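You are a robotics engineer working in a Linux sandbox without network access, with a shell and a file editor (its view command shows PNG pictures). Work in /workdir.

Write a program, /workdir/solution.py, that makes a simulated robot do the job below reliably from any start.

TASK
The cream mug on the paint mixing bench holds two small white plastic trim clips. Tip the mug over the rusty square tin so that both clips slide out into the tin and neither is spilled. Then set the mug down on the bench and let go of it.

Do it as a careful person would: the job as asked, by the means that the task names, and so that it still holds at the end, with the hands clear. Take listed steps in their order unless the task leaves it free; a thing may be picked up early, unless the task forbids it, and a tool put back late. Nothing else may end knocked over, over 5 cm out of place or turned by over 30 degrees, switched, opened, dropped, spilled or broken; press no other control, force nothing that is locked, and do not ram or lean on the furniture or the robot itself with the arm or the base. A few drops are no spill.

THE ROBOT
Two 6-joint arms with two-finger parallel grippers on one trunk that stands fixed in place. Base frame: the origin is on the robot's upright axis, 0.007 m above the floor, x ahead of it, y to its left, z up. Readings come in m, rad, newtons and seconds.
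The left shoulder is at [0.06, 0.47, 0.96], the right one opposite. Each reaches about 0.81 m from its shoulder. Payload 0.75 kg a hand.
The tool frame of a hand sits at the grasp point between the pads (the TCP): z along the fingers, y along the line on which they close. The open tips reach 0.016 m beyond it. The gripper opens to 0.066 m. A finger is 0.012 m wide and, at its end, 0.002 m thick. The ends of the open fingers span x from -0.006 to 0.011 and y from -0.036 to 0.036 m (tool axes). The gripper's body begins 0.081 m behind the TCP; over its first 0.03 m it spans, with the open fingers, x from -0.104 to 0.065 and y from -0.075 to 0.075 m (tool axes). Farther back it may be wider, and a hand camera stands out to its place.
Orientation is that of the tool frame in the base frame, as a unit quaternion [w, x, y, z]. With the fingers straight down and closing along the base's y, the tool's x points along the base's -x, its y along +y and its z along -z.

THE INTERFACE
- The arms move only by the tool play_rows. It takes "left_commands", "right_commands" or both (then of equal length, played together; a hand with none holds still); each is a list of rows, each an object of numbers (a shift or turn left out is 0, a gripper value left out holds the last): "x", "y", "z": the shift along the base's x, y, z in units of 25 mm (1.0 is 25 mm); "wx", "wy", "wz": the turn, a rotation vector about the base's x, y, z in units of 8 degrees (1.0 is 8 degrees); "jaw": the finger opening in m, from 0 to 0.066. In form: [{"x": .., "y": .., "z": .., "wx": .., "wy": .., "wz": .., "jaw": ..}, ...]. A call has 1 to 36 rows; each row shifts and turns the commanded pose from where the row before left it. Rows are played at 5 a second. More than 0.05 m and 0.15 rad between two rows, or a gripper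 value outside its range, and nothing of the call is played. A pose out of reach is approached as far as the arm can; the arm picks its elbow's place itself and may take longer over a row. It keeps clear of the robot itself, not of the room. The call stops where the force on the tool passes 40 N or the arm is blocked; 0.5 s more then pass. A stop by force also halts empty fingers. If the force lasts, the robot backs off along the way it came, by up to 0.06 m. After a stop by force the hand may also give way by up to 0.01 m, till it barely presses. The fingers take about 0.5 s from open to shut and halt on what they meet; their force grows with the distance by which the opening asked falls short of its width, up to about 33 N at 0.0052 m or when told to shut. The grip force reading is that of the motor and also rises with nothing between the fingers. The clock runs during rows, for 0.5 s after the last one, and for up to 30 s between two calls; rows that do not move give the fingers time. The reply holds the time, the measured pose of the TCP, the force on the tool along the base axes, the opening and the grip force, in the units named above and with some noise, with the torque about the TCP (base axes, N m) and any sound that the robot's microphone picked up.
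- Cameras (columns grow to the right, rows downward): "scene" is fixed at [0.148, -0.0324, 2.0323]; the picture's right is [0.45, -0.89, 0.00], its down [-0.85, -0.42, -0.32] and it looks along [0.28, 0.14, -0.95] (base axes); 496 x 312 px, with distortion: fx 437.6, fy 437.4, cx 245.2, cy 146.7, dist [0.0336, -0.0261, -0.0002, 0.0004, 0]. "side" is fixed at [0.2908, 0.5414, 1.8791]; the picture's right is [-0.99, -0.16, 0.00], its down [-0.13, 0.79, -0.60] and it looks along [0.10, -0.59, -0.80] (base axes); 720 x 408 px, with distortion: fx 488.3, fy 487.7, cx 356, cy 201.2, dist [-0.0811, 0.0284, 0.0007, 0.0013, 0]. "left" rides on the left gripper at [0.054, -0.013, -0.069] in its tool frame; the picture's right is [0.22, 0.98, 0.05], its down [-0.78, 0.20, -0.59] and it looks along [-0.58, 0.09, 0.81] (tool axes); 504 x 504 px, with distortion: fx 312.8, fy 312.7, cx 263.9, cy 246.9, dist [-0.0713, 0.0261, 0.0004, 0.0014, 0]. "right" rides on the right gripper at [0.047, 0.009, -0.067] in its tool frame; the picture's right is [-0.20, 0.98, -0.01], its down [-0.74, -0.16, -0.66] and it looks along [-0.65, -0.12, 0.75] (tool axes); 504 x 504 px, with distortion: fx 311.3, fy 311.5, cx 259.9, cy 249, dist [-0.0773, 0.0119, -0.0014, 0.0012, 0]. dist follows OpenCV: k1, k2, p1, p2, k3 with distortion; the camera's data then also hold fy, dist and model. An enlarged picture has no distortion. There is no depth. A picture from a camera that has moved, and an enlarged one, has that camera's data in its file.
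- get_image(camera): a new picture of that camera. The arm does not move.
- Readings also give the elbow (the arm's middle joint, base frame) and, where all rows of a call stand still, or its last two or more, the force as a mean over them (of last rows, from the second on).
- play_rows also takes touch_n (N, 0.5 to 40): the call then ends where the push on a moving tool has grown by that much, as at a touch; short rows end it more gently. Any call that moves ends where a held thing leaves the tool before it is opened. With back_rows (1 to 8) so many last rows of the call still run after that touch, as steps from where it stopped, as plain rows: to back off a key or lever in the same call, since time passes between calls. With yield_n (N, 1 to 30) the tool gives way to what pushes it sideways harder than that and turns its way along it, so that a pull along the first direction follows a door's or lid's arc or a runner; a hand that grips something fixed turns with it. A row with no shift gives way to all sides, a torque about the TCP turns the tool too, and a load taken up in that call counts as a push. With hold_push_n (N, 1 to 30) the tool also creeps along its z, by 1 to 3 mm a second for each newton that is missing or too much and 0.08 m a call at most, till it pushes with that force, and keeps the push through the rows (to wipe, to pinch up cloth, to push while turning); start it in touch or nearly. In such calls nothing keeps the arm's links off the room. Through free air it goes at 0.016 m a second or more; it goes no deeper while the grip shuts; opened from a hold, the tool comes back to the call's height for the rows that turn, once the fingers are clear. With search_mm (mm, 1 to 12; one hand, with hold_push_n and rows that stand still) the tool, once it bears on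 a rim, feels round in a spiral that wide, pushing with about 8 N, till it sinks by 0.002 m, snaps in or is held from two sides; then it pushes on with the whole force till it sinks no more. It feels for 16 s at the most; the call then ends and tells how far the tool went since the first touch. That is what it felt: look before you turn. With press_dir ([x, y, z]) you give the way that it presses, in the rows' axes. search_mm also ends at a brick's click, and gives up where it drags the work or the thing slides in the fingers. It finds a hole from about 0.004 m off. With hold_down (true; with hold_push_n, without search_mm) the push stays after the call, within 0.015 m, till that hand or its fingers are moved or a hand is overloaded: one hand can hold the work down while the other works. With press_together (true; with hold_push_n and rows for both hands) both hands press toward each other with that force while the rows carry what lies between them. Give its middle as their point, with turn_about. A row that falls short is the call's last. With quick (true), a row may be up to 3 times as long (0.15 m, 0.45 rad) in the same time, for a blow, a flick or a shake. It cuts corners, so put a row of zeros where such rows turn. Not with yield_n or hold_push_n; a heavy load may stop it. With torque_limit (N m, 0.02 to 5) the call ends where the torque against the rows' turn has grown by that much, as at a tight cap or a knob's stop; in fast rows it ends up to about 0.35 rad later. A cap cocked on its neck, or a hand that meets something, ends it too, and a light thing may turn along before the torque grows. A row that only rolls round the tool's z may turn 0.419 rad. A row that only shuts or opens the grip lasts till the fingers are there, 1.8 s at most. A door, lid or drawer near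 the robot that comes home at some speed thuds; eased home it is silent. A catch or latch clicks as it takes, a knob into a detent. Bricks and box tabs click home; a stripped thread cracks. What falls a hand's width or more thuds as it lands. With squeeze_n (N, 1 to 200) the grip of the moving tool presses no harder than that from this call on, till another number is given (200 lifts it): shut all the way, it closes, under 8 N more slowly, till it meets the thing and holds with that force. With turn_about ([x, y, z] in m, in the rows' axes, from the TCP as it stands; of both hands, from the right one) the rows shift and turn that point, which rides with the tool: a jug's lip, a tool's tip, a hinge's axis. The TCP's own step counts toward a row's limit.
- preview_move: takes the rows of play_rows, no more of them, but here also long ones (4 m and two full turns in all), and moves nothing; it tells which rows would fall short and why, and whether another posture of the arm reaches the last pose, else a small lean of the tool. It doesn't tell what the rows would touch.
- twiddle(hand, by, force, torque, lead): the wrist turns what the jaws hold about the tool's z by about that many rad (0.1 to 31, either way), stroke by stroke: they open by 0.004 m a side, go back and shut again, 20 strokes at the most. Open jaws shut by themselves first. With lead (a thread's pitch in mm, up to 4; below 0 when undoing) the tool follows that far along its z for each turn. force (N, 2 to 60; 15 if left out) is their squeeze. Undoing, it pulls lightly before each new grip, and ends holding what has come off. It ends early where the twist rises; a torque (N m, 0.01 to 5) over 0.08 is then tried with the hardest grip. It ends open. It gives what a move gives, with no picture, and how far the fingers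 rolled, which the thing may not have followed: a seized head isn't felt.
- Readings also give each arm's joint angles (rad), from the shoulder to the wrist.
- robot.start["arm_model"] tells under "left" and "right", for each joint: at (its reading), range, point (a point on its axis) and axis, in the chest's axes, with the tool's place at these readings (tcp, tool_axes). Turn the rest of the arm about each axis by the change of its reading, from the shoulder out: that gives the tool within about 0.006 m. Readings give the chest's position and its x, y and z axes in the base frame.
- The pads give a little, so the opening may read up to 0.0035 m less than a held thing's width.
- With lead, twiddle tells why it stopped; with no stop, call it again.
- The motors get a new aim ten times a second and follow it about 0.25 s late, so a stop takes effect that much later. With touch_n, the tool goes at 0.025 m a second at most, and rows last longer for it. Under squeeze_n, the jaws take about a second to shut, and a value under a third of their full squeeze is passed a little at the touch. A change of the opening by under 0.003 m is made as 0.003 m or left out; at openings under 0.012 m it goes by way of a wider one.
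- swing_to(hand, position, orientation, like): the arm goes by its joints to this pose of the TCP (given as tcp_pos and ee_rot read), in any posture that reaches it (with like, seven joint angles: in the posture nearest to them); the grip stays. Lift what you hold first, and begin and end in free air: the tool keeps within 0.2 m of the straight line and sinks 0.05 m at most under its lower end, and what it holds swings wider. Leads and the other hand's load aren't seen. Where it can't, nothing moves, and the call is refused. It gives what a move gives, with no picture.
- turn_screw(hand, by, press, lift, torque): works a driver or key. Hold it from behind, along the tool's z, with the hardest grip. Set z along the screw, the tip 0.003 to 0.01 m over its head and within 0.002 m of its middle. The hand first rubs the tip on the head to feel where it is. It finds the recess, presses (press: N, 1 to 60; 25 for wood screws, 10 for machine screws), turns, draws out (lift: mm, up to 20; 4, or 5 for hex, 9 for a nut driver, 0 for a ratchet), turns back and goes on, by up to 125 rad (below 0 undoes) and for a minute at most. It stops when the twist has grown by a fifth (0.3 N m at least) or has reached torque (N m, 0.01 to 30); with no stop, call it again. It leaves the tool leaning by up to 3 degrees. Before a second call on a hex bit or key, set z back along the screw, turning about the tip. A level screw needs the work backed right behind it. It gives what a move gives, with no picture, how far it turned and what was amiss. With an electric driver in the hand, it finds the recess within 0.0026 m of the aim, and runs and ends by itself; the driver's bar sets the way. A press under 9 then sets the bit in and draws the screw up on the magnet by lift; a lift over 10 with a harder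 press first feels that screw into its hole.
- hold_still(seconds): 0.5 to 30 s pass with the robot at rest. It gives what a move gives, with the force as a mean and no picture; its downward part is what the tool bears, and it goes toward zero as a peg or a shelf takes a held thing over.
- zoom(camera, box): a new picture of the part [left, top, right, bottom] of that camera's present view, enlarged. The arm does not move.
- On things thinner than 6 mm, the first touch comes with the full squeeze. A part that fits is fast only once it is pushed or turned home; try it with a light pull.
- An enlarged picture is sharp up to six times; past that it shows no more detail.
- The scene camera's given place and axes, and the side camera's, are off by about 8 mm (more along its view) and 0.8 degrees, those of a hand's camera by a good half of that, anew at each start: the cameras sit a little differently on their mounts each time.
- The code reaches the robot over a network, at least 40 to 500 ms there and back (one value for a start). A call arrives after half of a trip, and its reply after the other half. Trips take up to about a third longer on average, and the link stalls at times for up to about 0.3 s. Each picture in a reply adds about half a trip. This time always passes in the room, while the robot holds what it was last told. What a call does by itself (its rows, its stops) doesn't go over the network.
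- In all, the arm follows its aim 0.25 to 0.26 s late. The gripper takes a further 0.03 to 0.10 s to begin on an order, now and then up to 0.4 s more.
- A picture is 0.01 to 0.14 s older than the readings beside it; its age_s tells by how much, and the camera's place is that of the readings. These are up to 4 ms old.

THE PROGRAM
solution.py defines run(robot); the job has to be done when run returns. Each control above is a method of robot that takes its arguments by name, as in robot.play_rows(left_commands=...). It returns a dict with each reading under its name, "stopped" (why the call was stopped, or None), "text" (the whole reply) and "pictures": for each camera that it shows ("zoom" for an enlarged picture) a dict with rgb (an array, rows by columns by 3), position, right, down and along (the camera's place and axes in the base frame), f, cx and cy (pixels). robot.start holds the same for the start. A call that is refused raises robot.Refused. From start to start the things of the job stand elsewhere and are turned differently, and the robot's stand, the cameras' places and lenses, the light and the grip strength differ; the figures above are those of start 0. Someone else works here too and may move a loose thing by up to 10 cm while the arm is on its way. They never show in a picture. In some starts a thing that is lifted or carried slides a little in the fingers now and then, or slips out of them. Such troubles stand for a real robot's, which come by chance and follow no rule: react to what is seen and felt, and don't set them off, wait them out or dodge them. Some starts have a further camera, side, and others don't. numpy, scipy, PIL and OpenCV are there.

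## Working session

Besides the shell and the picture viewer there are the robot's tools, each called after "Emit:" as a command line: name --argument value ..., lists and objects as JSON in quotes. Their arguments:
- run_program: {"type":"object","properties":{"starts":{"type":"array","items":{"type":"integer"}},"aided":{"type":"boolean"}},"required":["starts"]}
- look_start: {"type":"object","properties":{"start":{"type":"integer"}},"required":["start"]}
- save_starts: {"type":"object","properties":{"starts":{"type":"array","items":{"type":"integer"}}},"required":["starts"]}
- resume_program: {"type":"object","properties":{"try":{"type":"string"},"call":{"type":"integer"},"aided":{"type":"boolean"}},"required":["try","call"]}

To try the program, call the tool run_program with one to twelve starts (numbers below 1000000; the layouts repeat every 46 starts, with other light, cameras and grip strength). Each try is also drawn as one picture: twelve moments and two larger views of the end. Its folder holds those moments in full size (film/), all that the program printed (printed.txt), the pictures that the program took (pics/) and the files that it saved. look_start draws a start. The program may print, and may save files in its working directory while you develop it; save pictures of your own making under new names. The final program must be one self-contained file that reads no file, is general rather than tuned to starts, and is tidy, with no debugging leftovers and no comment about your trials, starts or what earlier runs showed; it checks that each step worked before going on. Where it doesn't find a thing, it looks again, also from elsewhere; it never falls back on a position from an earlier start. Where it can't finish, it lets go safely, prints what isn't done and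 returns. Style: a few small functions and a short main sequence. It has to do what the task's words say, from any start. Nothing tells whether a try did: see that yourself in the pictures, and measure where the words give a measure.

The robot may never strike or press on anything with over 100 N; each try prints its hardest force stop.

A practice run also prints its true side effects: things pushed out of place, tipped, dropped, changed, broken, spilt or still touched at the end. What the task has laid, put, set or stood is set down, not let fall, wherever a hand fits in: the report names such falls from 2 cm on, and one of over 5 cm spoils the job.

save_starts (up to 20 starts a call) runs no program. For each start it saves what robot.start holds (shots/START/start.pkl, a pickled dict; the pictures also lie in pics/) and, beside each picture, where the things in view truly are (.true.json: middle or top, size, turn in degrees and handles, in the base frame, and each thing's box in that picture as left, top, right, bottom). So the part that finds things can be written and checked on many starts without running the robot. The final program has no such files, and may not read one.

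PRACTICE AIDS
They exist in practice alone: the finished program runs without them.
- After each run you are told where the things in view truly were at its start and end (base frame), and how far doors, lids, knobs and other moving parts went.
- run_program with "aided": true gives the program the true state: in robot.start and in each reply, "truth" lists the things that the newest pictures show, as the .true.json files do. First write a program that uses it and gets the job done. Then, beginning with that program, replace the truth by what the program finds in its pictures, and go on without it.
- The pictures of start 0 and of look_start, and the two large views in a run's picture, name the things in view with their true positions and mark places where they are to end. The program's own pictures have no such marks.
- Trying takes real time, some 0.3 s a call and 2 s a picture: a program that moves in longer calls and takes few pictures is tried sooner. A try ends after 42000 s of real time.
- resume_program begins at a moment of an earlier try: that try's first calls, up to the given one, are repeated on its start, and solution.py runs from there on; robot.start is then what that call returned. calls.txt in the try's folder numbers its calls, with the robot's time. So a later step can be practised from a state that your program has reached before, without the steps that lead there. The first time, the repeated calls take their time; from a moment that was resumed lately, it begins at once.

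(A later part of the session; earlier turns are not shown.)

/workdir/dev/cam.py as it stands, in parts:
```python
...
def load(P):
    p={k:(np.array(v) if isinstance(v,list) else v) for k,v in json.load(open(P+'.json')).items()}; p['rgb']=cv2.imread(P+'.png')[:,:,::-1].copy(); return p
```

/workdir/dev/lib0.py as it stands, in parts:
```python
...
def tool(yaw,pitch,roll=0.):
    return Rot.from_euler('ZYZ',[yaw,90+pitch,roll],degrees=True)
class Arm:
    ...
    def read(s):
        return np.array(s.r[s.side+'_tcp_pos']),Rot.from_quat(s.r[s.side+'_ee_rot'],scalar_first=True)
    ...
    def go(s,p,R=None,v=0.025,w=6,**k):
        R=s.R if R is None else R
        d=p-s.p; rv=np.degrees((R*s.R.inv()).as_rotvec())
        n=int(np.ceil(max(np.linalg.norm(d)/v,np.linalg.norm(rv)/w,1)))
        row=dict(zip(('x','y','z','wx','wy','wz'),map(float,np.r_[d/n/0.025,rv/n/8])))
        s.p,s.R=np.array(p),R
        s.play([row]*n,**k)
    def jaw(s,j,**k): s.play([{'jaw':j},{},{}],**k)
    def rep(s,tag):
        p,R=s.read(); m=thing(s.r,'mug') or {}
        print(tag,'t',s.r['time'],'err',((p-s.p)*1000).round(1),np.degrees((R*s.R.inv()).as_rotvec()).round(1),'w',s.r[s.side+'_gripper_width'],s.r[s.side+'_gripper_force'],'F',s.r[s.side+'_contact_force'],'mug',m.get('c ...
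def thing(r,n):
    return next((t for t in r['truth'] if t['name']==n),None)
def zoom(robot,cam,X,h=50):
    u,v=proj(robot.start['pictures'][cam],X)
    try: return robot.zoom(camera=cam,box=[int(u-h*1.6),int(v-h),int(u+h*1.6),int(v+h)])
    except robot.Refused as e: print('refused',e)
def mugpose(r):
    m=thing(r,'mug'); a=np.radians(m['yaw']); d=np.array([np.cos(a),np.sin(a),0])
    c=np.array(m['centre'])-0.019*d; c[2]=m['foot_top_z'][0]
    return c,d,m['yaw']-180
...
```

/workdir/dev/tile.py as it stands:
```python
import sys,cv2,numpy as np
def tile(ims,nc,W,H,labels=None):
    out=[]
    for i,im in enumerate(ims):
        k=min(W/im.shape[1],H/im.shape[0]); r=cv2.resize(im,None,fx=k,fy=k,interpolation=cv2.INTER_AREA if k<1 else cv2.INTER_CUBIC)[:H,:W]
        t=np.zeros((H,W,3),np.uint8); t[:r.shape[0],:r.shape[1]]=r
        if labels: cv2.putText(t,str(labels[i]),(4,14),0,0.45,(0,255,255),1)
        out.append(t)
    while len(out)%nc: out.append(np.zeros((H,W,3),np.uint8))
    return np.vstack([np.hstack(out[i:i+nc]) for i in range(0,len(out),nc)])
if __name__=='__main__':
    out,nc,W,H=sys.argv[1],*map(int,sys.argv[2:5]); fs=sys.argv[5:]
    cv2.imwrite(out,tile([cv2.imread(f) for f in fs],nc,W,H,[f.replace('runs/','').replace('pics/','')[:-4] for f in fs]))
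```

View /workdir/view/a.png

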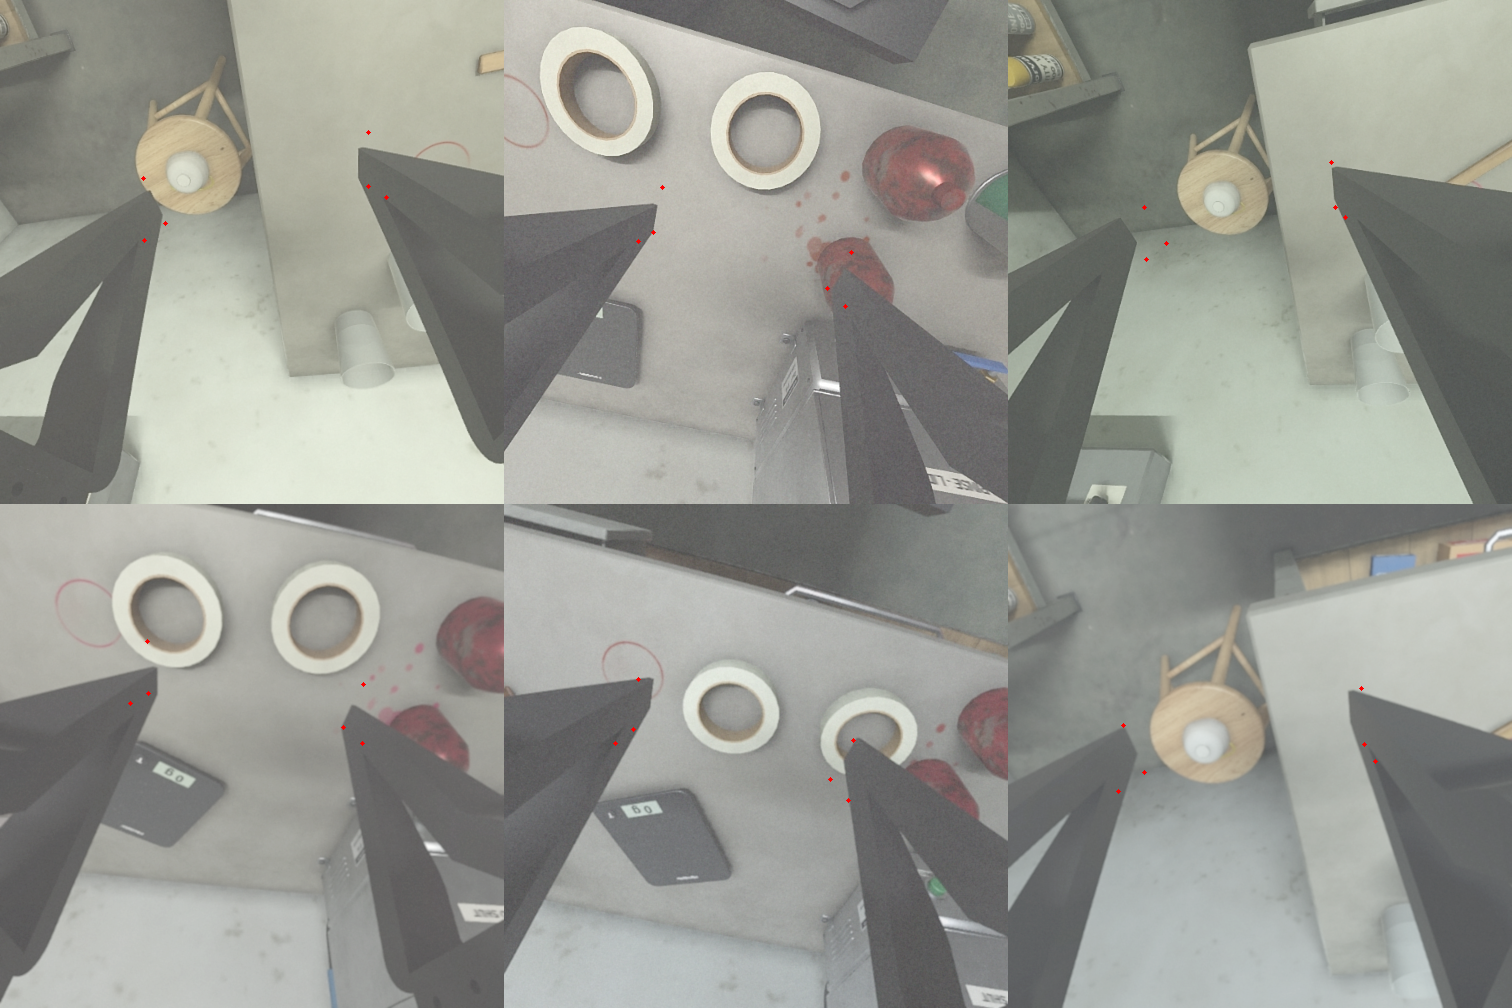

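```bash
cd /workdir; cat dev/lib0.py > solution.py; cat >> solution.py <<'E'
def move(a,p,R,tol=0.004,n=3,**k):
    for i in range(n):
        q,Q=a.read()
        if i and np.linalg.norm(p-q)<tol: break
        a.go(a.p+p-q,R*Q.inv()*a.R,**k)
        if a.r['stopped']: a.rep('stop'); raise SystemError
DATA=[]
def snap(a,tag,r):
    for p in r['pictures'].values():
        DATA.append(dict(tag=tag,side=a.side,pic=p,read={k:v for k,v in a.r.items() if k not in('pictures','truth')},truth=r['truth']))
def run(robot):
    try: job(robot)
    except SystemError:
        r=robot.hold_still(seconds=1); print(thing(r,'mug'))
    pickle.dump(DATA,open('data.pkl','wb')); print('\n'*3000)
def job(robot):
    up=np.array([0,0,1.]); pitch,r,z=20,0.062,0.060
    tin=np.array(thing(robot.start,'rusty brush tin')['centre'])
    side='right' if np.hypot(tin[0]-.06,tin[1]+.47)<0.84 else 'left'; sg=1 if side=='left' else -1
    a=Arm(robot,side)
    hand=lambda tag:(a.rep(tag),snap(a,tag,robot.get_image(camera=side)))
    c,d,yaw=mugpose(a.r)
    snap(a,'zmug',zoom(robot,'scene',c+0.05*up,40)); snap(a,'ztin',zoom(robot,'scene',tin,55))
    R=tool(yaw,pitch); g=c+r*d+z*up
    move(a,g+0.07*d+0.15*up,R,n=1,v=0.04); a.rep('hover')
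    for i in range(3):
        c,d,yaw=mugpose(a.r); R=tool(yaw,pitch); g=c+r*d+z*up
        move(a,g+0.07*d+0.025*up,R)
        if np.linalg.norm(mugpose(a.r)[0]-c)<0.003: break
        print('MOVED')
    hand('pre')
    move(a,g+0.03*d+0.01*up,R,v=0.012); hand('near')
    move(a,g,R,v=0.008,tol=0.0015); hand('at')
    a.jaw(0.0); a.rep('shut')
    move(a,g+0.04*up,R,v=0.01,n=1); a.rep('lift1')
    move(a,g+0.17*up,R,v=0.015,tol=0.01); hand('lift')
    t=thing(a.r,'rusty brush tin'); tin=np.array(t['centre']); tin[2]=t['foot_top_z'][1]
    az=np.degrees(np.arctan2(tin[1]-sg*.47,tin[0]-.06)); py=az+sg*28
    th=np.linspace(0,6.28,36); ring=np.c_[np.cos(th),np.sin(th),0*th]*0.039
    pts=R.inv().apply(np.r_[c+ring,c+ring+0.095*up]-g); u=R.inv().apply(up)
    Q=tool(py,12,sg*125); w=Q.apply(pts); lip=w[w[:,2].argmin()]; o=Q.apply(u)*[1,1,0]
    P=tin-lip-0.018*o/np.linalg.norm(o)
    for roll in(0,45,85,150):
        Q=tool(py,pitch-8*min(roll/85,1),sg*roll); P[2]=tin[2]-Q.apply(pts)[:,2].min()+(0.04 if roll<80 else 0.03)
        move(a,P,Q,tol=0.008,w=4 if roll>100 else 6); a.rep(f'roll{roll}')
        if 'sound' in a.r['text']: print([l for l in a.r['text'].split('\n') if 'sound' in l])
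        if roll in(0,150): snap(a,f'z{roll}',zoom(robot,'scene',tin,70))
        if roll in(85,): hand(f'r{roll}')
    print([(t['centre']) for t in a.r['truth'] if t['name']=='trim clip'],tin)
    P[2]+=0.04
    move(a,P,tool(py,pitch),n=1); move(a,g+0.17*up,R,n=1); move(a,g+0.04*up,R); hand('back')
    move(a,g,R,v=0.006,n=2); a.rep('down')
    a.jaw(0.066); a.rep('open')
    move(a,g+0.07*d+0.025*up,R,n=1); move(a,g+0.07*d+0.2*up,R,n=1); a.rep('end')
E
```

```text
(no output)
```

Emit:
run_program --starts '[0,2,3,5,6,7,8,9]' --aided true

```text
start 0: the program ran to its end; ended at 43 s after 31 calls; force stops 1, the hardest at 40 N; side effects: mug tipped; mug is still touched; picture: runs/006_start0/film.png
truly, at the start (base frame, m): mug middle [0.481, 0.006, 0.92], turned 174.0 degrees; rusty brush tin middle [0.477, 0.16, 0.935], turned -106.0 degrees; trim clip middle [0.511, 0.002, 0.889], turned -96.0 degrees; masking tape roll middle [0.334, 0.512, 0.885], turned -90.0 degrees; spray gun cup middle [0.332, 0.666, 0.93], turned -104.0 degrees; masking tape roll middle [0.395, 0.32, 0.885], turned -140.0 degrees; spray gun cup middle [0.471, 0.661, 0.93], turned -105.0 degrees; gun washer start button middle [0.572, 0.698, 0.943], slid to -0.0 (shut 0.0, open 0.004); engine enamel tin middle [0.346, 0.811, 0.922], turned -105.0 degrees; mixing cup middle [0.6, -0.283, 0.928], turned -92.0 degrees; stirring stick middle [0.33, -0.148, 0.877], turned -86.0 degrees; mixing bench middle drawer middle [0.421, 0.503, 0.733], slid to 0.0268 (shut 0.0, open 0.336)
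truly, at the end (base frame, m): mug middle [0.504, 0.117, 1.074], turned -144.0 degrees; rusty brush tin middle [0.477, 0.16, 0.935], turned -106.0 degrees; trim clip middle [0.533, 0.186, 0.884], turned 92.0 degrees; trim clip middle [0.484, 0.181, 0.884], turned 67.0 degrees; masking tape roll middle [0.334, 0.512, 0.885], turned -90.0 degrees; kitchen scale tare button middle [0.655, 0.203, 0.892], slid to -0.0 (shut 0.0, open 0.002); masking tape roll middle [0.395, 0.32, 0.885], turned -140.0 degrees; spray gun cup middle [0.332, 0.666, 0.93], turned -104.0 degrees; spray gun cup middle [0.471, 0.661, 0.93], turned -105.0 degrees; stirring stick middle [0.33, -0.148, 0.877], turned -86.0 degrees; kitchen scale middle [0.745, 0.25, 0.882], turned -95.0 degrees; cup of red base coat middle [0.822, 0.023, 0.928], turned -61.0 degrees; gun washer start button middle [0.572, 0.698, 0.943], slid to -0.0 (shut 0.0, open 0.004); engine enamel tin middle [0.346, 0.811, 0.922], turned -105.0 degrees; mixing bench right drawer middle [0.429, -0.121, 0.733], slid to 0.0 (shut 0.0, open 0.336); cup of thinner middle [0.763, -0.168, 0.928], turned -92.0 degrees
truly, parts that move: gun washer start button slides from 0 (shut) to 4 (open) mm: -0 at the start, -0 to -0 on the way, -0 at the end; mixing bench middle drawer slides from 0 (shut) to 336 (open) mm: 26.8 at the start, 26.8 to 26.8 on the way, 26.8 at the end; mixing bench right drawer slides from 0 (shut) to 336 (open) mm: 0 at the start, 0 to 0 on the way, 0 at the end; kitchen scale tare button slides from 0 (shut) to 2 (open) mm: -0 at the start, -0 to -0 on the way, -0 at the end

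start 2: the program ran to its end; ended at 54 s after 38 calls; force stops 0; side effects: none; picture: runs/006_start2/film.png
truly, at the start (base frame, m): mug middle [0.539, -0.02, 0.928], turned 165.0 degrees; rusty brush tin middle [0.548, 0.313, 0.943], turned 4.0 degrees; trim clip middle [0.544, -0.021, 0.896], turned -105.0 degrees; trim clip middle [0.569, -0.028, 0.896], turned -105.0 degrees; masking tape roll middle [0.407, 0.315, 0.934], turned 153.0 degrees; spray gun cup middle [0.433, 0.645, 0.938], turned -129.0 degrees; masking tape roll middle [0.479, 0.509, 0.893], turned -102.0 degrees; stirring stick middle [0.426, -0.221, 0.884], turned -60.0 degrees; mixing cup middle [0.613, -0.362, 0.936], turned -87.0 degrees; spray gun cup middle [0.62, 0.61, 0.938], turned -138.0 degrees; engine enamel tin middle [0.453, 0.803, 0.929], turned -109.0 degrees
truly, at the end (base frame, m): mug middle [0.54, -0.019, 0.928], turned 168.0 degrees; rusty brush tin middle [0.548, 0.313, 0.943], turned 4.0 degrees; trim clip middle [0.588, 0.278, 0.889], turned 66.0 degrees; trim clip middle [0.535, 0.329, 0.889], turned 112.0 degrees; stirring stick middle [0.426, -0.221, 0.884], turned -60.0 degrees; masking tape roll middle [0.407, 0.315, 0.934], turned 153.0 degrees; mixing cup middle [0.613, -0.362, 0.936], turned -87.0 degrees; mixing bench right drawer middle [0.421, -0.128, 0.741], slid to 0.0559 (shut 0.0, open 0.336); cup of red base coat middle [0.819, 0.02, 0.936], turned -51.0 degrees; kitchen scale tare button middle [0.719, 0.254, 0.899], slid to -0.0 (shut 0.0, open 0.002)
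truly, parts that move: mixing bench right drawer slides from 0 (shut) to 336 (open) mm: 55.9 at the start, 55.9 to 55.9 on the way, 55.9 at the end; kitchen scale tare button slides from 0 (shut) to 2 (open) mm: -0 at the start, -0 to -0 on the way, -0 at the end; gun washer start button slides from 0 (shut) to 4 (open) mm: -0 at the start, -0 to -0 on the way, -0 at the end

start 3: the program ran to its end; ended at 59 s after 39 calls; force stops 0; side effects: none; picture: runs/006_start3/film.png
truly, at the start (base frame, m): mug middle [0.614, -0.076, 0.93], turned -158.0 degrees; rusty brush tin middle [0.52, 0.061, 0.945], turned -65.0 degrees; trim clip middle [0.619, -0.074, 0.898], turned -68.0 degrees; trim clip middle [0.643, -0.065, 0.898], turned -68.0 degrees; masking tape roll middle [0.329, 0.542, 0.895], turned -51.0 degrees; masking tape roll middle [0.358, 0.381, 0.895], turned -120.0 degrees; spray gun cup middle [0.303, 0.716, 0.94], turned -99.0 degrees; spray gun cup middle [0.443, 0.723, 0.94], turned -100.0 degrees; kitchen scale tare button middle [0.573, 0.346, 0.901], slid to -0.0 (shut 0.0, open 0.002); stirring stick middle [0.519, -0.277, 0.886], turned -114.0 degrees; mixing bench middle drawer middle [0.432, 0.562, 0.743], slid to 0.0 (shut 0.0, open 0.336)
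truly, at the end (base frame, m): mug middle [0.615, -0.084, 0.93], turned -155.0 degrees; rusty brush tin middle [0.52, 0.061, 0.945], turned -65.0 degrees; trim clip middle [0.497, 0.036, 0.891], turned -85.0 degrees; trim clip middle [0.468, 0.063, 0.891], turned 143.0 degrees; masking tape roll middle [0.329, 0.542, 0.895], turned -51.0 degrees; mixing cup middle [0.676, -0.236, 0.937], turned -32.0 degrees; masking tape roll middle [0.358, 0.381, 0.895], turned -120.0 degrees; stirring stick middle [0.519, -0.277, 0.886], turned -114.0 degrees; cup of thinner middle [0.752, -0.058, 0.937], turned -123.0 degrees; spray gun cup middle [0.303, 0.716, 0.94], turned -99.0 degrees; cup of grey primer middle [0.805, -0.228, 0.937], turned -115.0 degrees; spray gun cup middle [0.443, 0.723, 0.94], turned -100.0 degrees; kitchen scale tare button middle [0.573, 0.346, 0.901], slid to -0.0 (shut 0.0, open 0.002); mixing bench right drawer middle [0.407, -0.063, 0.743], slid to 0.0586 (shut 0.0, open 0.336); cup of red base coat middle [0.842, 0.082, 0.937], turned -32.0 degrees; mixing bench middle drawer middle [0.432, 0.562, 0.743], slid to 0.0 (shut 0.0, open 0.336)
truly, parts that move: kitchen scale tare button slides from 0 (shut) to 2 (open) mm: -0 at the start, -0 to -0 on the way, -0 at the end; mixing bench middle drawer slides from 0 (shut) to 336 (open) mm: 0 at the start, 0 to 0 on the way, 0 at the end; mixing bench right drawer slides from 0 (shut) to 336 (open) mm: 58.6 at the start, 58.6 to 58.6 on the way, 58.6 at the end

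start 5: the program ran to its end; ended at 50 s after 36 calls; force stops 0; side effects: none; picture: runs/006_start5/film.png
truly, at the start (base frame, m): mug middle [0.389, -0.095, 0.921], turned 173.0 degrees; rusty brush tin middle [0.351, 0.089, 0.936], turned -16.0 degrees; trim clip middle [0.394, -0.096, 0.889], turned -97.0 degrees; trim clip middle [0.42, -0.099, 0.889], turned -97.0 degrees; masking tape roll middle [0.275, 0.526, 0.886], turned -82.0 degrees; masking tape roll middle [0.324, 0.371, 0.886], turned -106.0 degrees; spray gun cup middle [0.25, 0.678, 0.931], turned -96.0 degrees; spray gun cup middle [0.389, 0.694, 0.931], turned -97.0 degrees; stirring stick middle [0.347, -0.251, 0.878], turned -92.0 degrees; engine enamel tin middle [0.243, 0.823, 0.923], turned -97.0 degrees; kitchen scale tare button middle [0.616, 0.302, 0.893], slid to -0.0 (shut 0.0, open 0.002)
truly, at the end (base frame, m): mug middle [0.388, -0.094, 0.921], turned 173.0 degrees; rusty brush tin middle [0.351, 0.089, 0.936], turned -16.0 degrees; trim clip middle [0.316, 0.071, 0.882], turned 30.0 degrees; trim clip middle [0.389, 0.102, 0.882], turned -32.0 degrees; masking tape roll middle [0.275, 0.526, 0.886], turned -82.0 degrees; masking tape roll middle [0.324, 0.371, 0.886], turned -106.0 degrees; stirring stick middle [0.347, -0.251, 0.878], turned -92.0 degrees; spray gun cup middle [0.25, 0.678, 0.931], turned -96.0 degrees; spray gun cup middle [0.389, 0.694, 0.931], turned -97.0 degrees; engine enamel tin middle [0.243, 0.823, 0.923], turned -97.0 degrees; mixing cup middle [0.642, -0.202, 0.929], turned -58.0 degrees; mixing bench right drawer middle [0.46, -0.087, 0.734], slid to 0.0 (shut 0.0, open 0.336); kitchen scale tare button middle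 [0.616, 0.302, 0.893], slid to -0.0 (shut 0.0, open 0.002)
truly, parts that move: kitchen scale tare button slides from 0 (shut) to 2 (open) mm: -0 at the start, -0 to -0 on the way, -0 at the end; mixing bench right drawer slides from 0 (shut) to 336 (open) mm: 0 at the start, 0 to 0 on the way, 0 at the end

start 6: the program ran to its end; ended at 32 s after 23 calls; force stops 1, the hardest at 40 N; side effects: mug tipped; mug is still touched; picture: runs/006_start6/film.png
truly, at the start (base frame, m): mug middle [0.526, -0.113, 0.929], turned 177.0 degrees; rusty brush tin middle [0.497, 0.166, 0.944], turned -88.0 degrees; trim clip middle [0.531, -0.113, 0.898], turned -93.0 degrees; trim clip middle [0.557, -0.114, 0.898], turned -93.0 degrees; masking tape roll middle [0.337, 0.495, 0.894], turned -60.0 degrees; masking tape roll middle [0.342, 0.357, 0.894], turned -96.0 degrees; stirring stick middle [0.388, -0.341, 0.886], turned -70.0 degrees; spray gun cup middle [0.316, 0.707, 0.939], turned -76.0 degrees; spray gun cup middle [0.469, 0.664, 0.939], turned -70.0 degrees; kitchen scale tare button middle [0.598, 0.356, 0.901], slid to -0.0 (shut 0.0, open 0.002); gun washer start button middle [0.54, 0.737, 0.952], slid to -0.0 (shut 0.0, open 0.004); engine enamel tin middle [0.303, 0.825, 0.931], turned -99.0 degrees; mixing bench middle drawer middle [0.397, 0.525, 0.742], slid to 0.0394 (shut 0.0, open 0.336)
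truly, at the end (base frame, m): mug middle [0.519, 0.132, 1.099], turned -141.0 degrees; rusty brush tin middle [0.497, 0.166, 0.944], turned -88.0 degrees; trim clip middle [0.525, 0.133, 1.057], turned 4.0 degrees; trim clip middle [0.542, 0.142, 1.056], turned -40.0 degrees; masking tape roll middle [0.337, 0.495, 0.894], turned -60.0 degrees; masking tape roll middle [0.342, 0.357, 0.894], turned -96.0 degrees; spray gun cup middle [0.316, 0.707, 0.939], turned -76.0 degrees; spray gun cup middle [0.469, 0.664, 0.939], turned -70.0 degrees; kitchen scale tare button middle [0.598, 0.356, 0.901], slid to -0.0 (shut 0.0, open 0.002); cup of red base coat middle [0.8, 0.087, 0.937], turned -130.0 degrees; kitchen scale middle [0.7, 0.36, 0.891], turned -120.0 degrees; gun washer start button middle [0.54, 0.737, 0.952], slid to -0.0 (shut 0.0, open 0.004); engine enamel tin middle [0.303, 0.825, 0.931], turned -99.0 degrees; mixing bench middle drawer middle [0.397, 0.525, 0.742], slid to 0.0394 (shut 0.0, open 0.336); mixing bench right drawer middle [0.439, -0.097, 0.742], slid to 0.0446 (shut 0.0, open 0.336); cup of thinner middle [0.77, -0.15, 0.937], turned -28.0 degrees
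truly, parts that move: kitchen scale tare button slides from 0 (shut) to 2 (open) mm: -0 at the start, -0 to -0 on the way, -0 at the end; gun washer start button slides from 0 (shut) to 4 (open) mm: -0 at the start, -0 to -0 on the way, -0 at the end; mixing bench middle drawer slides from 0 (shut) to 336 (open) mm: 39.4 at the start, 39.4 to 39.4 on the way, 39.4 at the end; mixing bench right drawer slides from 0 (shut) to 336 (open) mm: 44.6 at the start, 44.6 to 44.6 on the way, 44.6 at the end

start 7: the program ran to its end; ended at 51 s after 35 calls; force stops 0; side effects: none; picture: runs/006_start7/film.png
truly, at the start (base frame, m): mug middle [0.425, -0.167, 0.936], turned -176.0 degrees; rusty brush tin middle [0.469, 0.008, 0.951], turned -143.0 degrees; trim clip middle [0.43, -0.167, 0.904], turned -86.0 degrees; trim clip middle [0.456, -0.165, 0.904], turned -86.0 degrees; masking tape roll middle [0.379, 0.474, 0.942], turned 103.0 degrees; spray gun cup middle [0.373, 0.628, 0.946], turned -103.0 degrees; stirring stick middle [0.353, -0.296, 0.893], turned -80.0 degrees; masking tape roll middle [0.412, 0.276, 0.901], turned -102.0 degrees; spray gun cup middle [0.512, 0.626, 0.946], turned -104.0 degrees; engine enamel tin middle [0.384, 0.773, 0.938], turned -104.0 degrees; gun washer start button middle [0.613, 0.665, 0.959], slid to -0.0 (shut 0.0, open 0.004); mixing bench middle drawer middle [0.454, 0.467, 0.749], slid to 0.0384 (shut 0.0, open 0.336)
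truly, at the end (base frame, m): mug middle [0.426, -0.164, 0.936], turned -172.0 degrees; rusty brush tin middle [0.469, 0.008, 0.951], turned -143.0 degrees; trim clip middle [0.43, 0.003, 0.897], turned -134.0 degrees; masking tape roll middle [0.379, 0.474, 0.942], turned 103.0 degrees; spray gun cup middle [0.373, 0.628, 0.946], turned -103.0 degrees; stirring stick middle [0.353, -0.296, 0.893], turned -80.0 degrees; masking tape roll middle [0.412, 0.276, 0.901], turned -102.0 degrees; spray gun cup middle [0.512, 0.626, 0.946], turned -104.0 degrees; engine enamel tin middle [0.384, 0.773, 0.938], turned -104.0 degrees; gun washer start button middle [0.613, 0.665, 0.959], slid to -0.0 (shut 0.0, open 0.004); mixing bench middle drawer middle [0.454, 0.467, 0.749], slid to 0.0384 (shut 0.0, open 0.336)
truly, parts that move: gun washer start button slides from 0 (shut) to 4 (open) mm: -0 at the start, -0 to -0 on the way, -0 at the end; mixing bench middle drawer slides from 0 (shut) to 336 (open) mm: 38.4 at the start, 38.4 to 38.4 on the way, 38.4 at the end; mixing bench right drawer slides from 0 (shut) to 336 (open) mm: 0 at the start, 0 to 0 on the way, 0 at the end; kitchen scale tare button slides from 0 (shut) to 2 (open) mm: -0 at the start, -0 to -0 on the way, -0 at the end

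start 8: the program ran to its end; ended at 42 s after 34 calls; force stops 1, the hardest at 63 N; side effects: mug tipped; mug is still touched; picture: runs/006_start8/film.png
truly, at the start (base frame, m): mug middle [0.542, -0.094, 0.928], turned 171.0 degrees; rusty brush tin middle [0.575, 0.14, 0.943], turned 116.0 degrees; trim clip middle [0.547, -0.095, 0.896], turned -99.0 degrees; trim clip middle [0.572, -0.099, 0.896], turned -99.0 degrees; masking tape roll middle [0.427, 0.451, 0.893], turned -96.0 degrees; masking tape roll middle [0.408, 0.616, 0.893], turned 137.0 degrees; spray gun cup middle [0.343, 0.752, 0.938], turned -99.0 degrees; spray gun cup middle [0.456, 0.733, 0.938], turned -123.0 degrees; stirring stick middle [0.455, -0.237, 0.884], turned -114.0 degrees
truly, at the end (base frame, m): mug middle [0.588, 0.072, 1.097], turned 166.0 degrees; rusty brush tin middle [0.575, 0.14, 0.943], turned 116.0 degrees; trim clip middle [0.569, 0.172, 0.891], turned -128.0 degrees; trim clip middle [0.56, 0.135, 0.889], turned 85.0 degrees; masking tape roll middle [0.427, 0.451, 0.893], turned -96.0 degrees; mixing cup middle [0.721, -0.113, 0.935], turned -48.0 degrees; kitchen scale tare button middle [0.662, 0.312, 0.899], slid to -0.0 (shut 0.0, open 0.002); masking tape roll middle [0.408, 0.616, 0.893], turned 137.0 degrees; cup of red base coat middle [0.822, 0.159, 0.935], turned -71.0 degrees; cup of thinner middle [0.816, -0.007, 0.935], turned -36.0 degrees; spray gun cup middle [0.343, 0.752, 0.938], turned -99.0 degrees; mixing bench right drawer middle [0.461, -0.026, 0.741], slid to 0.0501 (shut 0.0, open 0.336); spray gun cup middle [0.456, 0.733, 0.938], turned -123.0 degrees; stirring stick middle [0.455, -0.237, 0.884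], turned -114.0 degrees; kitchen scale middle [0.706, 0.404, 0.889], turned -58.0 degrees; cup of grey primer middle [0.804, -0.237, 0.935], turned -89.0 degrees
truly, parts that move: mixing bench right drawer slides from 0 (shut) to 336 (open) mm: 50.1 at the start, 50.1 to 50.1 on the way, 50.1 at the end; kitchen scale tare button slides from 0 (shut) to 2 (open) mm: -0 at the start, -0 to -0 on the way, -0 at the end

start 9: the program ran to its end; ended at 45 s after 33 calls; force stops 0; side effects: none; picture: runs/006_start9/film.png
truly, at the start (base frame, m): mug middle [0.455, -0.114, 0.936], turned 164.0 degrees; rusty brush tin middle [0.46, 0.053, 0.951], turned -110.0 degrees; trim clip middle [0.459, -0.115, 0.904], turned -106.0 degrees; trim clip middle [0.484, -0.122, 0.904], turned -106.0 degrees; masking tape roll middle [0.333, 0.462, 0.901], turned -91.0 degrees; spray gun cup middle [0.334, 0.617, 0.946], turned -105.0 degrees; masking tape roll middle [0.331, 0.292, 0.901], turned -103.0 degrees; spray gun cup middle [0.473, 0.609, 0.946], turned -106.0 degrees; stirring stick middle [0.345, -0.25, 0.892], turned -94.0 degrees; engine enamel tin middle [0.351, 0.761, 0.937], turned -107.0 degrees; gun washer start button middle [0.575, 0.643, 0.958], slid to -0.0 (shut 0.0, open 0.004); mixing cup middle [0.602, -0.327, 0.944], turned -131.0 degrees; mixing bench middle drawer middle [0.446, 0.45, 0.749], slid to 0.0 (shut 0.0, open 0.336)
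truly, at the end (base frame, m): mug middle [0.426, -0.017, 0.936], turned -86.0 degrees; rusty brush tin middle [0.475, 0.098, 0.951], turned -105.0 degrees; trim clip middle [0.526, 0.129, 0.897], turned 70.0 degrees; masking tape roll middle [0.333, 0.462, 0.901], turned -91.0 degrees; spray gun cup middle [0.334, 0.617, 0.946], turned -105.0 degrees; masking tape roll middle [0.331, 0.292, 0.901], turned -103.0 degrees; spray gun cup middle [0.473, 0.609, 0.946], turned -106.0 degrees; stirring stick middle [0.345, -0.25, 0.892], turned -94.0 degrees; engine enamel tin middle [0.351, 0.761, 0.937], turned -107.0 degrees; gun washer start button middle [0.575, 0.643, 0.958], slid to -0.0 (shut 0.0, open 0.004); mixing cup middle [0.602, -0.327, 0.944], turned -131.0 degrees; mixing bench right drawer middle [0.413, -0.173, 0.749], slid to 0.0 (shut 0.0, open 0.336); cup of red base coat middle [0.711, -0.057, 0.944], turned -115.0 degrees; mixing bench middle drawer middle [0.446, 0.45, 0.749], slid to 0.0 (shut 0.0, open 0.336)
truly, parts that move: gun washer start button slides from 0 (shut) to 4 (open) mm: -0 at the start, -0 to -0 on the way, -0 at the end; mixing bench middle drawer slides from 0 (shut) to 336 (open) mm: 0 at the start, 0 to 0 on the way, 0 at the end; mixing bench right drawer slides from 0 (shut) to 336 (open) mm: 0 at the start, 0 to 0 on the way, 0 at the end; kitchen scale tare button slides from 0 (shut) to 2 (open) mm: -0 at the start, -0 to -0 on the way, -0 at the end
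```

```bash
cd /workdir; for s in 0 6 8 9; do echo == $s; grep -v '^$' runs/006_start$s/printed.txt | sed 's/ t [0-9.]* / /; s/  */ /g' | cut -c1-200 | grep -v '^hover\|^near\|^open'; done; for s in 2 3 5 7; do echo == $s; grep -v '^$' runs/006_start$s/printed.txt | sed -E 's/ t .* w / w /; s/ F .* mug \[[^]]*\]//; s/ \[[^]]*\]$//' | tail -n +5| tr '\n' ';'; echo; done
```

```text
== 0
pre err [ 1.3 -1.9 -1.2] [-0.5 -0.5 -0.3] w 0.0661 0.0 F [-0.1, 3.1, 3.7] mug [0.481, 0.006, 0.92] 174.0 0 [0.873, 0.968]
at err [-2.7 -2.5 -7.5] [-1.3 0.1 0.1] w 0.0661 0.0 F [-7.9, -18.2, 3.7] mug [0.481, 0.006, 0.92] 174.0 0 [0.873, 0.968]
shut err [-2.1 -2.1 -6.7] [-1. -0. 0.] w 0.009 32.8 F [-5.9, -13.1, 3.8] mug [0.481, 0.008, 0.921] 174.0 2 [0.872, 0.971]
lift1 err [ -1.8 -1.7 -42.1] [-3.7 1.5 0.2] w 0.009 33.0 F [2.8, 2.2, -11.9] mug [0.48, 0.007, 0.925] 174.0 6 [0.873, 0.977]
lift err [ 3.8 7.3 -40.3] [-3.9 1.9 -0.2] w 0.009 33.0 F [4.7, 10.7, -7.2] mug [0.478, 0.007, 1.087] 174.0 3 [1.037, 1.137]
roll0 err [ -2.1 2.1 -11. ] [-0.7 0.6 -0.1] w 0.009 32.9 F [-0.8, 2.6, 3.6] mug [0.502, 0.125, 1.087] -151.0 3 [1.038, 1.137]
roll45 err [ 4.8 7. -47.5] [-3.4 2. 0.6] w 0.009 32.8 F [0.5, -1.0, -9.1] mug [0.504, 0.128, 1.086] -138.0 47 [1.022, 1.15]
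roll85 err [ 2.4 9.4 -47.4] [-3.2 2.5 0.5] w 0.009 32.8 F [9.7, 22.9, -5.7] mug [0.5, 0.13, 1.075] -130.0 84 [1.021, 1.13]
r85 err [ 2.4 9.4 -47.4] [-3.2 2.5 0.5] w 0.009 32.8 F [9.7, 22.9, -5.7] mug [0.5, 0.13, 1.075] -130.0 84 [1.021, 1.13]
roll150 err [ 2.5 10.1 -50. ] [-3.9 3.2 0.4] w 0.009 33.3 F [1.1, 0.7, -10.0] mug [0.501, 0.129, 1.094] -139.0 137 [1.012, 1.177]
[[0.484, 0.181, 0.884]] [0.477 0.16 0.998]
STOPPED stopped in row 3 (right hand): the force on the tool passed its limit at 40 N (the readings are from after the stop); the commanded pose is now the measured one
stop err [0. 0. 0.] [0. 0. 0.] w 0.0092 32.8 F [-4.0, -4.8, -2.8] mug [0.504, 0.117, 1.074] -144.0 58 [1.001, 1.147]
{'name': 'mug', 'centre': [0.504, 0.117, 1.074], 'size': [0.116, 0.078, 0.095], 'yaw': -144.0, 'tilt': 58, 'foot_top_z': [1.001, 1.147], 'handles': [[0.459, 0.093, 1.093]]}
== 6
pre err [-1.5 -0.8 1. ] [-0. -0.3 -0.5] w 0.066 0.1 F [0.5, 3.1, 6.3] mug [0.526, -0.113, 0.929] 177.0 0 [0.882, 0.977]
at err [-4. -4.1 -6.2] [-0.6 0. -0.1] w 0.066 0.0 F [-9.4, -11.5, 3.1] mug [0.526, -0.113, 0.929] 177.0 0 [0.882, 0.977]
shut err [-2.7 -3.2 -5.2] [-0.4 0.1 -0.2] w 0.0103 32.9 F [-7.9, -10.4, 2.5] mug [0.527, -0.109, 0.929] 172.0 0 [0.882, 0.977]
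lift1 err [ -2.4 -3.8 -34.9] [-2.8 2.2 -0.1] w 0.0103 32.9 F [0.4, -1.9, -12.7] mug [0.526, -0.11, 0.937] 174.0 4 [0.886, 0.989]
lift err [ 4.5 6.8 -28.2] [-2.3 1.6 -0.4] w 0.0102 33.5 F [11.2, 19.5, 0.0] mug [0.527, -0.109, 1.107] 174.0 0 [1.059, 1.154]
roll0 err [ 0.2 1.4 -20.5] [-0.9 1.2 -0.3] w 0.0102 33.4 F [-13.8, -30.5, -11.5] mug [0.52, 0.131, 1.09] -156.0 1 [1.041, 1.139]
STOPPED stopped in row 1 (right hand): the force on the tool passed its limit at 40 N (the readings are from after the stop); the commanded pose is now the measured one
stop err [0. 0. 0.] [0. 0. 0.] w 0.0103 33.2 F [-2.2, -3.9, -0.3] mug [0.519, 0.132, 1.1] -141.0 43 [1.027, 1.172]
{'name': 'mug', 'centre': [0.519, 0.132, 1.099], 'size': [0.116, 0.078, 0.095], 'yaw': -141.0, 'tilt': 43, 'foot_top_z': [1.026, 1.171], 'handles': [[0.476, 0.105, 1.116]]}
== 8
pre err [ 0.5 -1.7 0.8] [-0.5 -0.3 -0.3] w 0.066 0.1 F [0.3, 3.7, 4.2] mug [0.542, -0.094, 0.928] 171.0 0 [0.88, 0.975]
at err [-2.1 -0.9 -4. ] [-0.4 0.1 -0.2] w 0.066 0.0 F [0.9, 3.0, 3.5] mug [0.542, -0.094, 0.928] 171.0 0 [0.88, 0.975]
shut err [-1.8 -0.7 -3.7] [-0.6 0. 0. ] w 0.0124 29.1 F [-4.5, -4.6, 2.5] mug [0.541, -0.091, 0.928] 162.0 0 [0.88, 0.975]
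lift1 err [ -2.9 -1.6 -35.2] [-2.8 2. -0. ] w 0.0123 28.9 F [-0.3, -1.2, -11.3] mug [0.539, -0.094, 0.932] 162.0 5 [0.879, 0.984]
lift err [ 3.1 8.6 -31.3] [-2.3 2. -0.2] w 0.012 29.1 F [13.1, 23.7, 0.8] mug [0.535, -0.095, 1.087] 159.0 24 [1.018, 1.156]
roll0 err [-18.2 -38.9 -2.5] [ 1.6 1.1 -5.2] w 0.0116 29.3 F [5.3, 10.5, 2.0] mug [0.55, 0.073, 1.068] -178.0 69 [0.993, 1.144]
roll45 err [-33.4 -65.7 -11. ] [ 54.2 24.3 -19.9] w 0.0113 29.5 F [-3.3, -8.5, 0.7] mug [0.565, 0.063, 1.083] 156.0 72 [1.003, 1.164]
roll85 err [-27.1 -59.8 -46.9] [ 54.9 24.7 -12.4] w 0.0104 28.5 F [0.8, -0.2, -10.4] mug [0.583, 0.067, 1.078] 158.0 96 [1.016, 1.139]
r85 err [-27.1 -59.8 -46.9] [ 54.9 24.7 -12.4] w 0.0104 28.5 F [0.8, -0.2, -10.4] mug [0.583, 0.067, 1.078] 158.0 96 [1.016, 1.139]
roll150 err [-32. -66.4 -9.1] [ 57.5 23.2 -11. ] w 0.0104 28.9 F [-0.3, -8.0, 0.8] mug [0.589, 0.082, 1.121] 172.0 144 [1.045, 1.196]
[[0.569, 0.172, 0.891], [0.56, 0.135, 0.889]] [0.575 0.14 1.005]
STOPPED stopped in row 3 (right hand): the force on the tool passed its limit at 63 N (the readings are from after the stop); the commanded pose is now the measured one
stop err [0. 0. 0.] [0. 0. 0.] w 0.0104 29.1 F [14.1, 16.5, 10.6] mug [0.588, 0.072, 1.098] 165.0 140 [1.027, 1.169]
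{'name': 'mug', 'centre': [0.588, 0.072, 1.097], 'size': [0.116, 0.078, 0.095], 'yaw': 166.0, 'tilt': 140, 'foot_top_z': [1.027, 1.168], 'handles': [[0.539, 0.09, 1.082]]}
== 9
pre err [-3.6 -0.2 1.9] [-0.3 -0.6 -0.3] w 0.0661 0.0 F [-1.9, 2.3, 4.6] mug [0.455, -0.114, 0.936] 164.0 0 [0.888, 0.983]
at err [-4.3 -3.5 -2.9] [-1. -0. -0.1] w 0.0661 0.1 F [-5.6, -12.3, 3.3] mug [0.455, -0.114, 0.936] 164.0 0 [0.888, 0.983]
shut err [-3.6 -2.4 -3. ] [-0.8 -0.1 -0.1] w 0.0105 23.9 F [-4.7, -11.6, 2.9] mug [0.457, -0.106, 0.937] 161.0 3 [0.887, 0.988]
lift1 err [ -2.5 -1.2 -27. ] [-3.1 0.8 0.1] w 0.0101 23.9 F [1.3, -0.4, -12.2] mug [0.451, -0.105, 0.945] 161.0 13 [0.884, 1.007]
lift err [ 1.7 6.7 -29.9] [-3.3 1.6 0.3] w 0.0101 24.0 F [2.6, 2.1, -11.4] mug [0.442, -0.099, 1.087] 159.0 27 [1.016, 1.158]
roll0 err [ 0.3 5.2 -30.8] [-2.4 1.3 -0.5] w 0.0101 23.7 F [5.1, 12.1, -4.5] mug [0.465, 0.011, 1.076] -160.0 33 [1.002, 1.15]
roll45 err [ 2. 8.4 -35.2] [-1.9 2.1 0. ] w 0.0101 23.5 F [9.9, 20.8, -0.9] mug [0.481, 0.002, 1.097] -166.0 57 [1.02, 1.175]
roll85 err [ 4.1 6.6 -32.7] [-1.6 2.5 0.2] w 0.0101 24.1 F [9.1, 19.0, -4.0] mug [0.486, -0.004, 1.095] -167.0 88 [1.039, 1.15]
r85 err [ 4.1 6.6 -32.7] [-1.6 2.5 0.2] w 0.0101 24.1 F [9.1, 19.0, -4.0] mug [0.486, -0.004, 1.095] -167.0 88 [1.039, 1.15]
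roll150 err [ 3.7 6.4 -37.2] [-2.8 3.2 0.3] w 0.0105 24.0 F [2.1, 0.2, -11.6] mug [0.466, -0.016, 1.091] 139.0 115 [1.012, 1.17]
[[0.433, 0.022, 0.897], [0.512, 0.083, 0.897]] [0.46 0.053 1.013]
back err [ -3.6 -2.5 -11.7] [-2.3 1.1 0.2] w 0.008 23.7 F [-4.5, -13.0, -2.7] mug [0.42, -0.039, 0.983] -118.0 30 [0.913, 1.052]
down err [-3.2 1.2 -3.5] [-1.1 0.5 0.1] w 0.008 23.8 F [0.7, 1.9, 2.4] mug [0.422, -0.037, 0.952] -118.0 31 [0.881, 1.023]
end err [ 1.6 6.8 -21.8] [-3. 0.3 0. ] w 0.0655 0.0 F [2.1, 1.3, -8.1] mug [0.426, -0.017, 0.936] -86.0 0 [0.888, 0.983]
== 2
shut w 0.0088 32.0 167.0 4;lift1 w 0.0088 32.1 167.0 2;lift w 0.0088 32.4 167.0 4;roll0 w 0.0088 31.9 -167.0 4;roll45 w 0.0088 32.0 177.0 39;roll85 w 0.0088 32.6 169.0 77;r85 w 0.0088 32.6 169.0 77;roll150 w 0.0088 32.0 179.0 134;[[0.588, 0.278, 0.889], [0.535, 0.329, 0.889]];back w 0.0088 32.1 167.0 3;down w 0.0088 31.7 167.0 4;open w 0.0659 0.1 168.0 0;end w 0.0659 0.1 168.0 0;
== 3
shut w 0.0086 33.5 -155.0 2;lift1 w 0.0086 32.3 -155.0 3;lift w 0.0086 33.0 -155.0 3;roll0 w 0.0086 32.5 -156.0 3;roll45 w 0.0086 32.9 -143.0 41;roll85 w 0.0086 32.6 -138.0 77;r85 w 0.0086 32.6 -138.0 77;roll150 w 0.0086 33.0 -150.0 132;[[0.497, 0.036, 0.891], [0.468, 0.063, 0.891]];back w 0.0086 33.1 -156.0 2;down w 0.0086 33.2 -155.0 2;open w 0.0655 0.2 -155.0 0;end w 0.0655 0.0 -155.0 0;
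== 5
shut w 0.0087 33.4 171.0 0;lift1 w 0.0087 33.1 172.0 3;lift w 0.0087 32.9 171.0 1;roll0 w 0.0087 33.0 -149.0 3;roll45 w 0.0087 33.1 -133.0 43;roll85 w 0.0087 32.7 -129.0 83;r85 w 0.0087 32.7 -129.0 83;roll150 w 0.0087 33.3 -138.0 139;[[0.316, 0.071, 0.882], [0.389, 0.102, 0.882]];back w 0.0087 32.9 172.0 1;down w 0.0087 32.8 173.0 0;open w 0.0657 0.0 173.0 0;end w 0.0657 0.0 173.0 0;
== 7
shut w 0.0087 24.9 -175.0 3;lift1 w 0.0087 25.5 -175.0 5;lift w 0.0087 25.1 -176.0 3;roll0 w 0.0087 25.5 -158.0 3;roll45 w 0.0087 24.7 -144.0 46;roll85 w 0.0087 25.2 -138.0 85;r85 w 0.0087 25.2 -138.0 85;roll150 w 0.0087 24.8 -152.0 139;[[0.522, -0.018, 0.897], [0.43, 0.003, 0.897]];back w 0.0087 24.9 -172.0 3;down w 0.0087 25.9 -173.0 3;open w 0.0657 0.1 -172.0 0;end w 0.0657 0.1 -172.0 0;
```

```bash
cd /workdir; cat > dev/show.py <<'E'
import pickle,sys,glob,cv2
from tile import tile
runs=sorted(glob.glob(sys.argv[1])); tags=sys.argv[2].split(','); S=int(sys.argv[3])
ims=[];lab=[]
for t in tags:
    for r in runs:
        for d in pickle.load(open(r+'/data.pkl','rb')):
            if d['tag']==t: ims.append(d['pic']['rgb'][:,:,::-1]); lab.append(r[5:]+' '+t)
cv2.imwrite('view/a.png',tile(ims,len(runs),S,S,lab))
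E
python3 dev/show.py 'runs/006*' pre,at,lift 245
```

```text
(no output)
```

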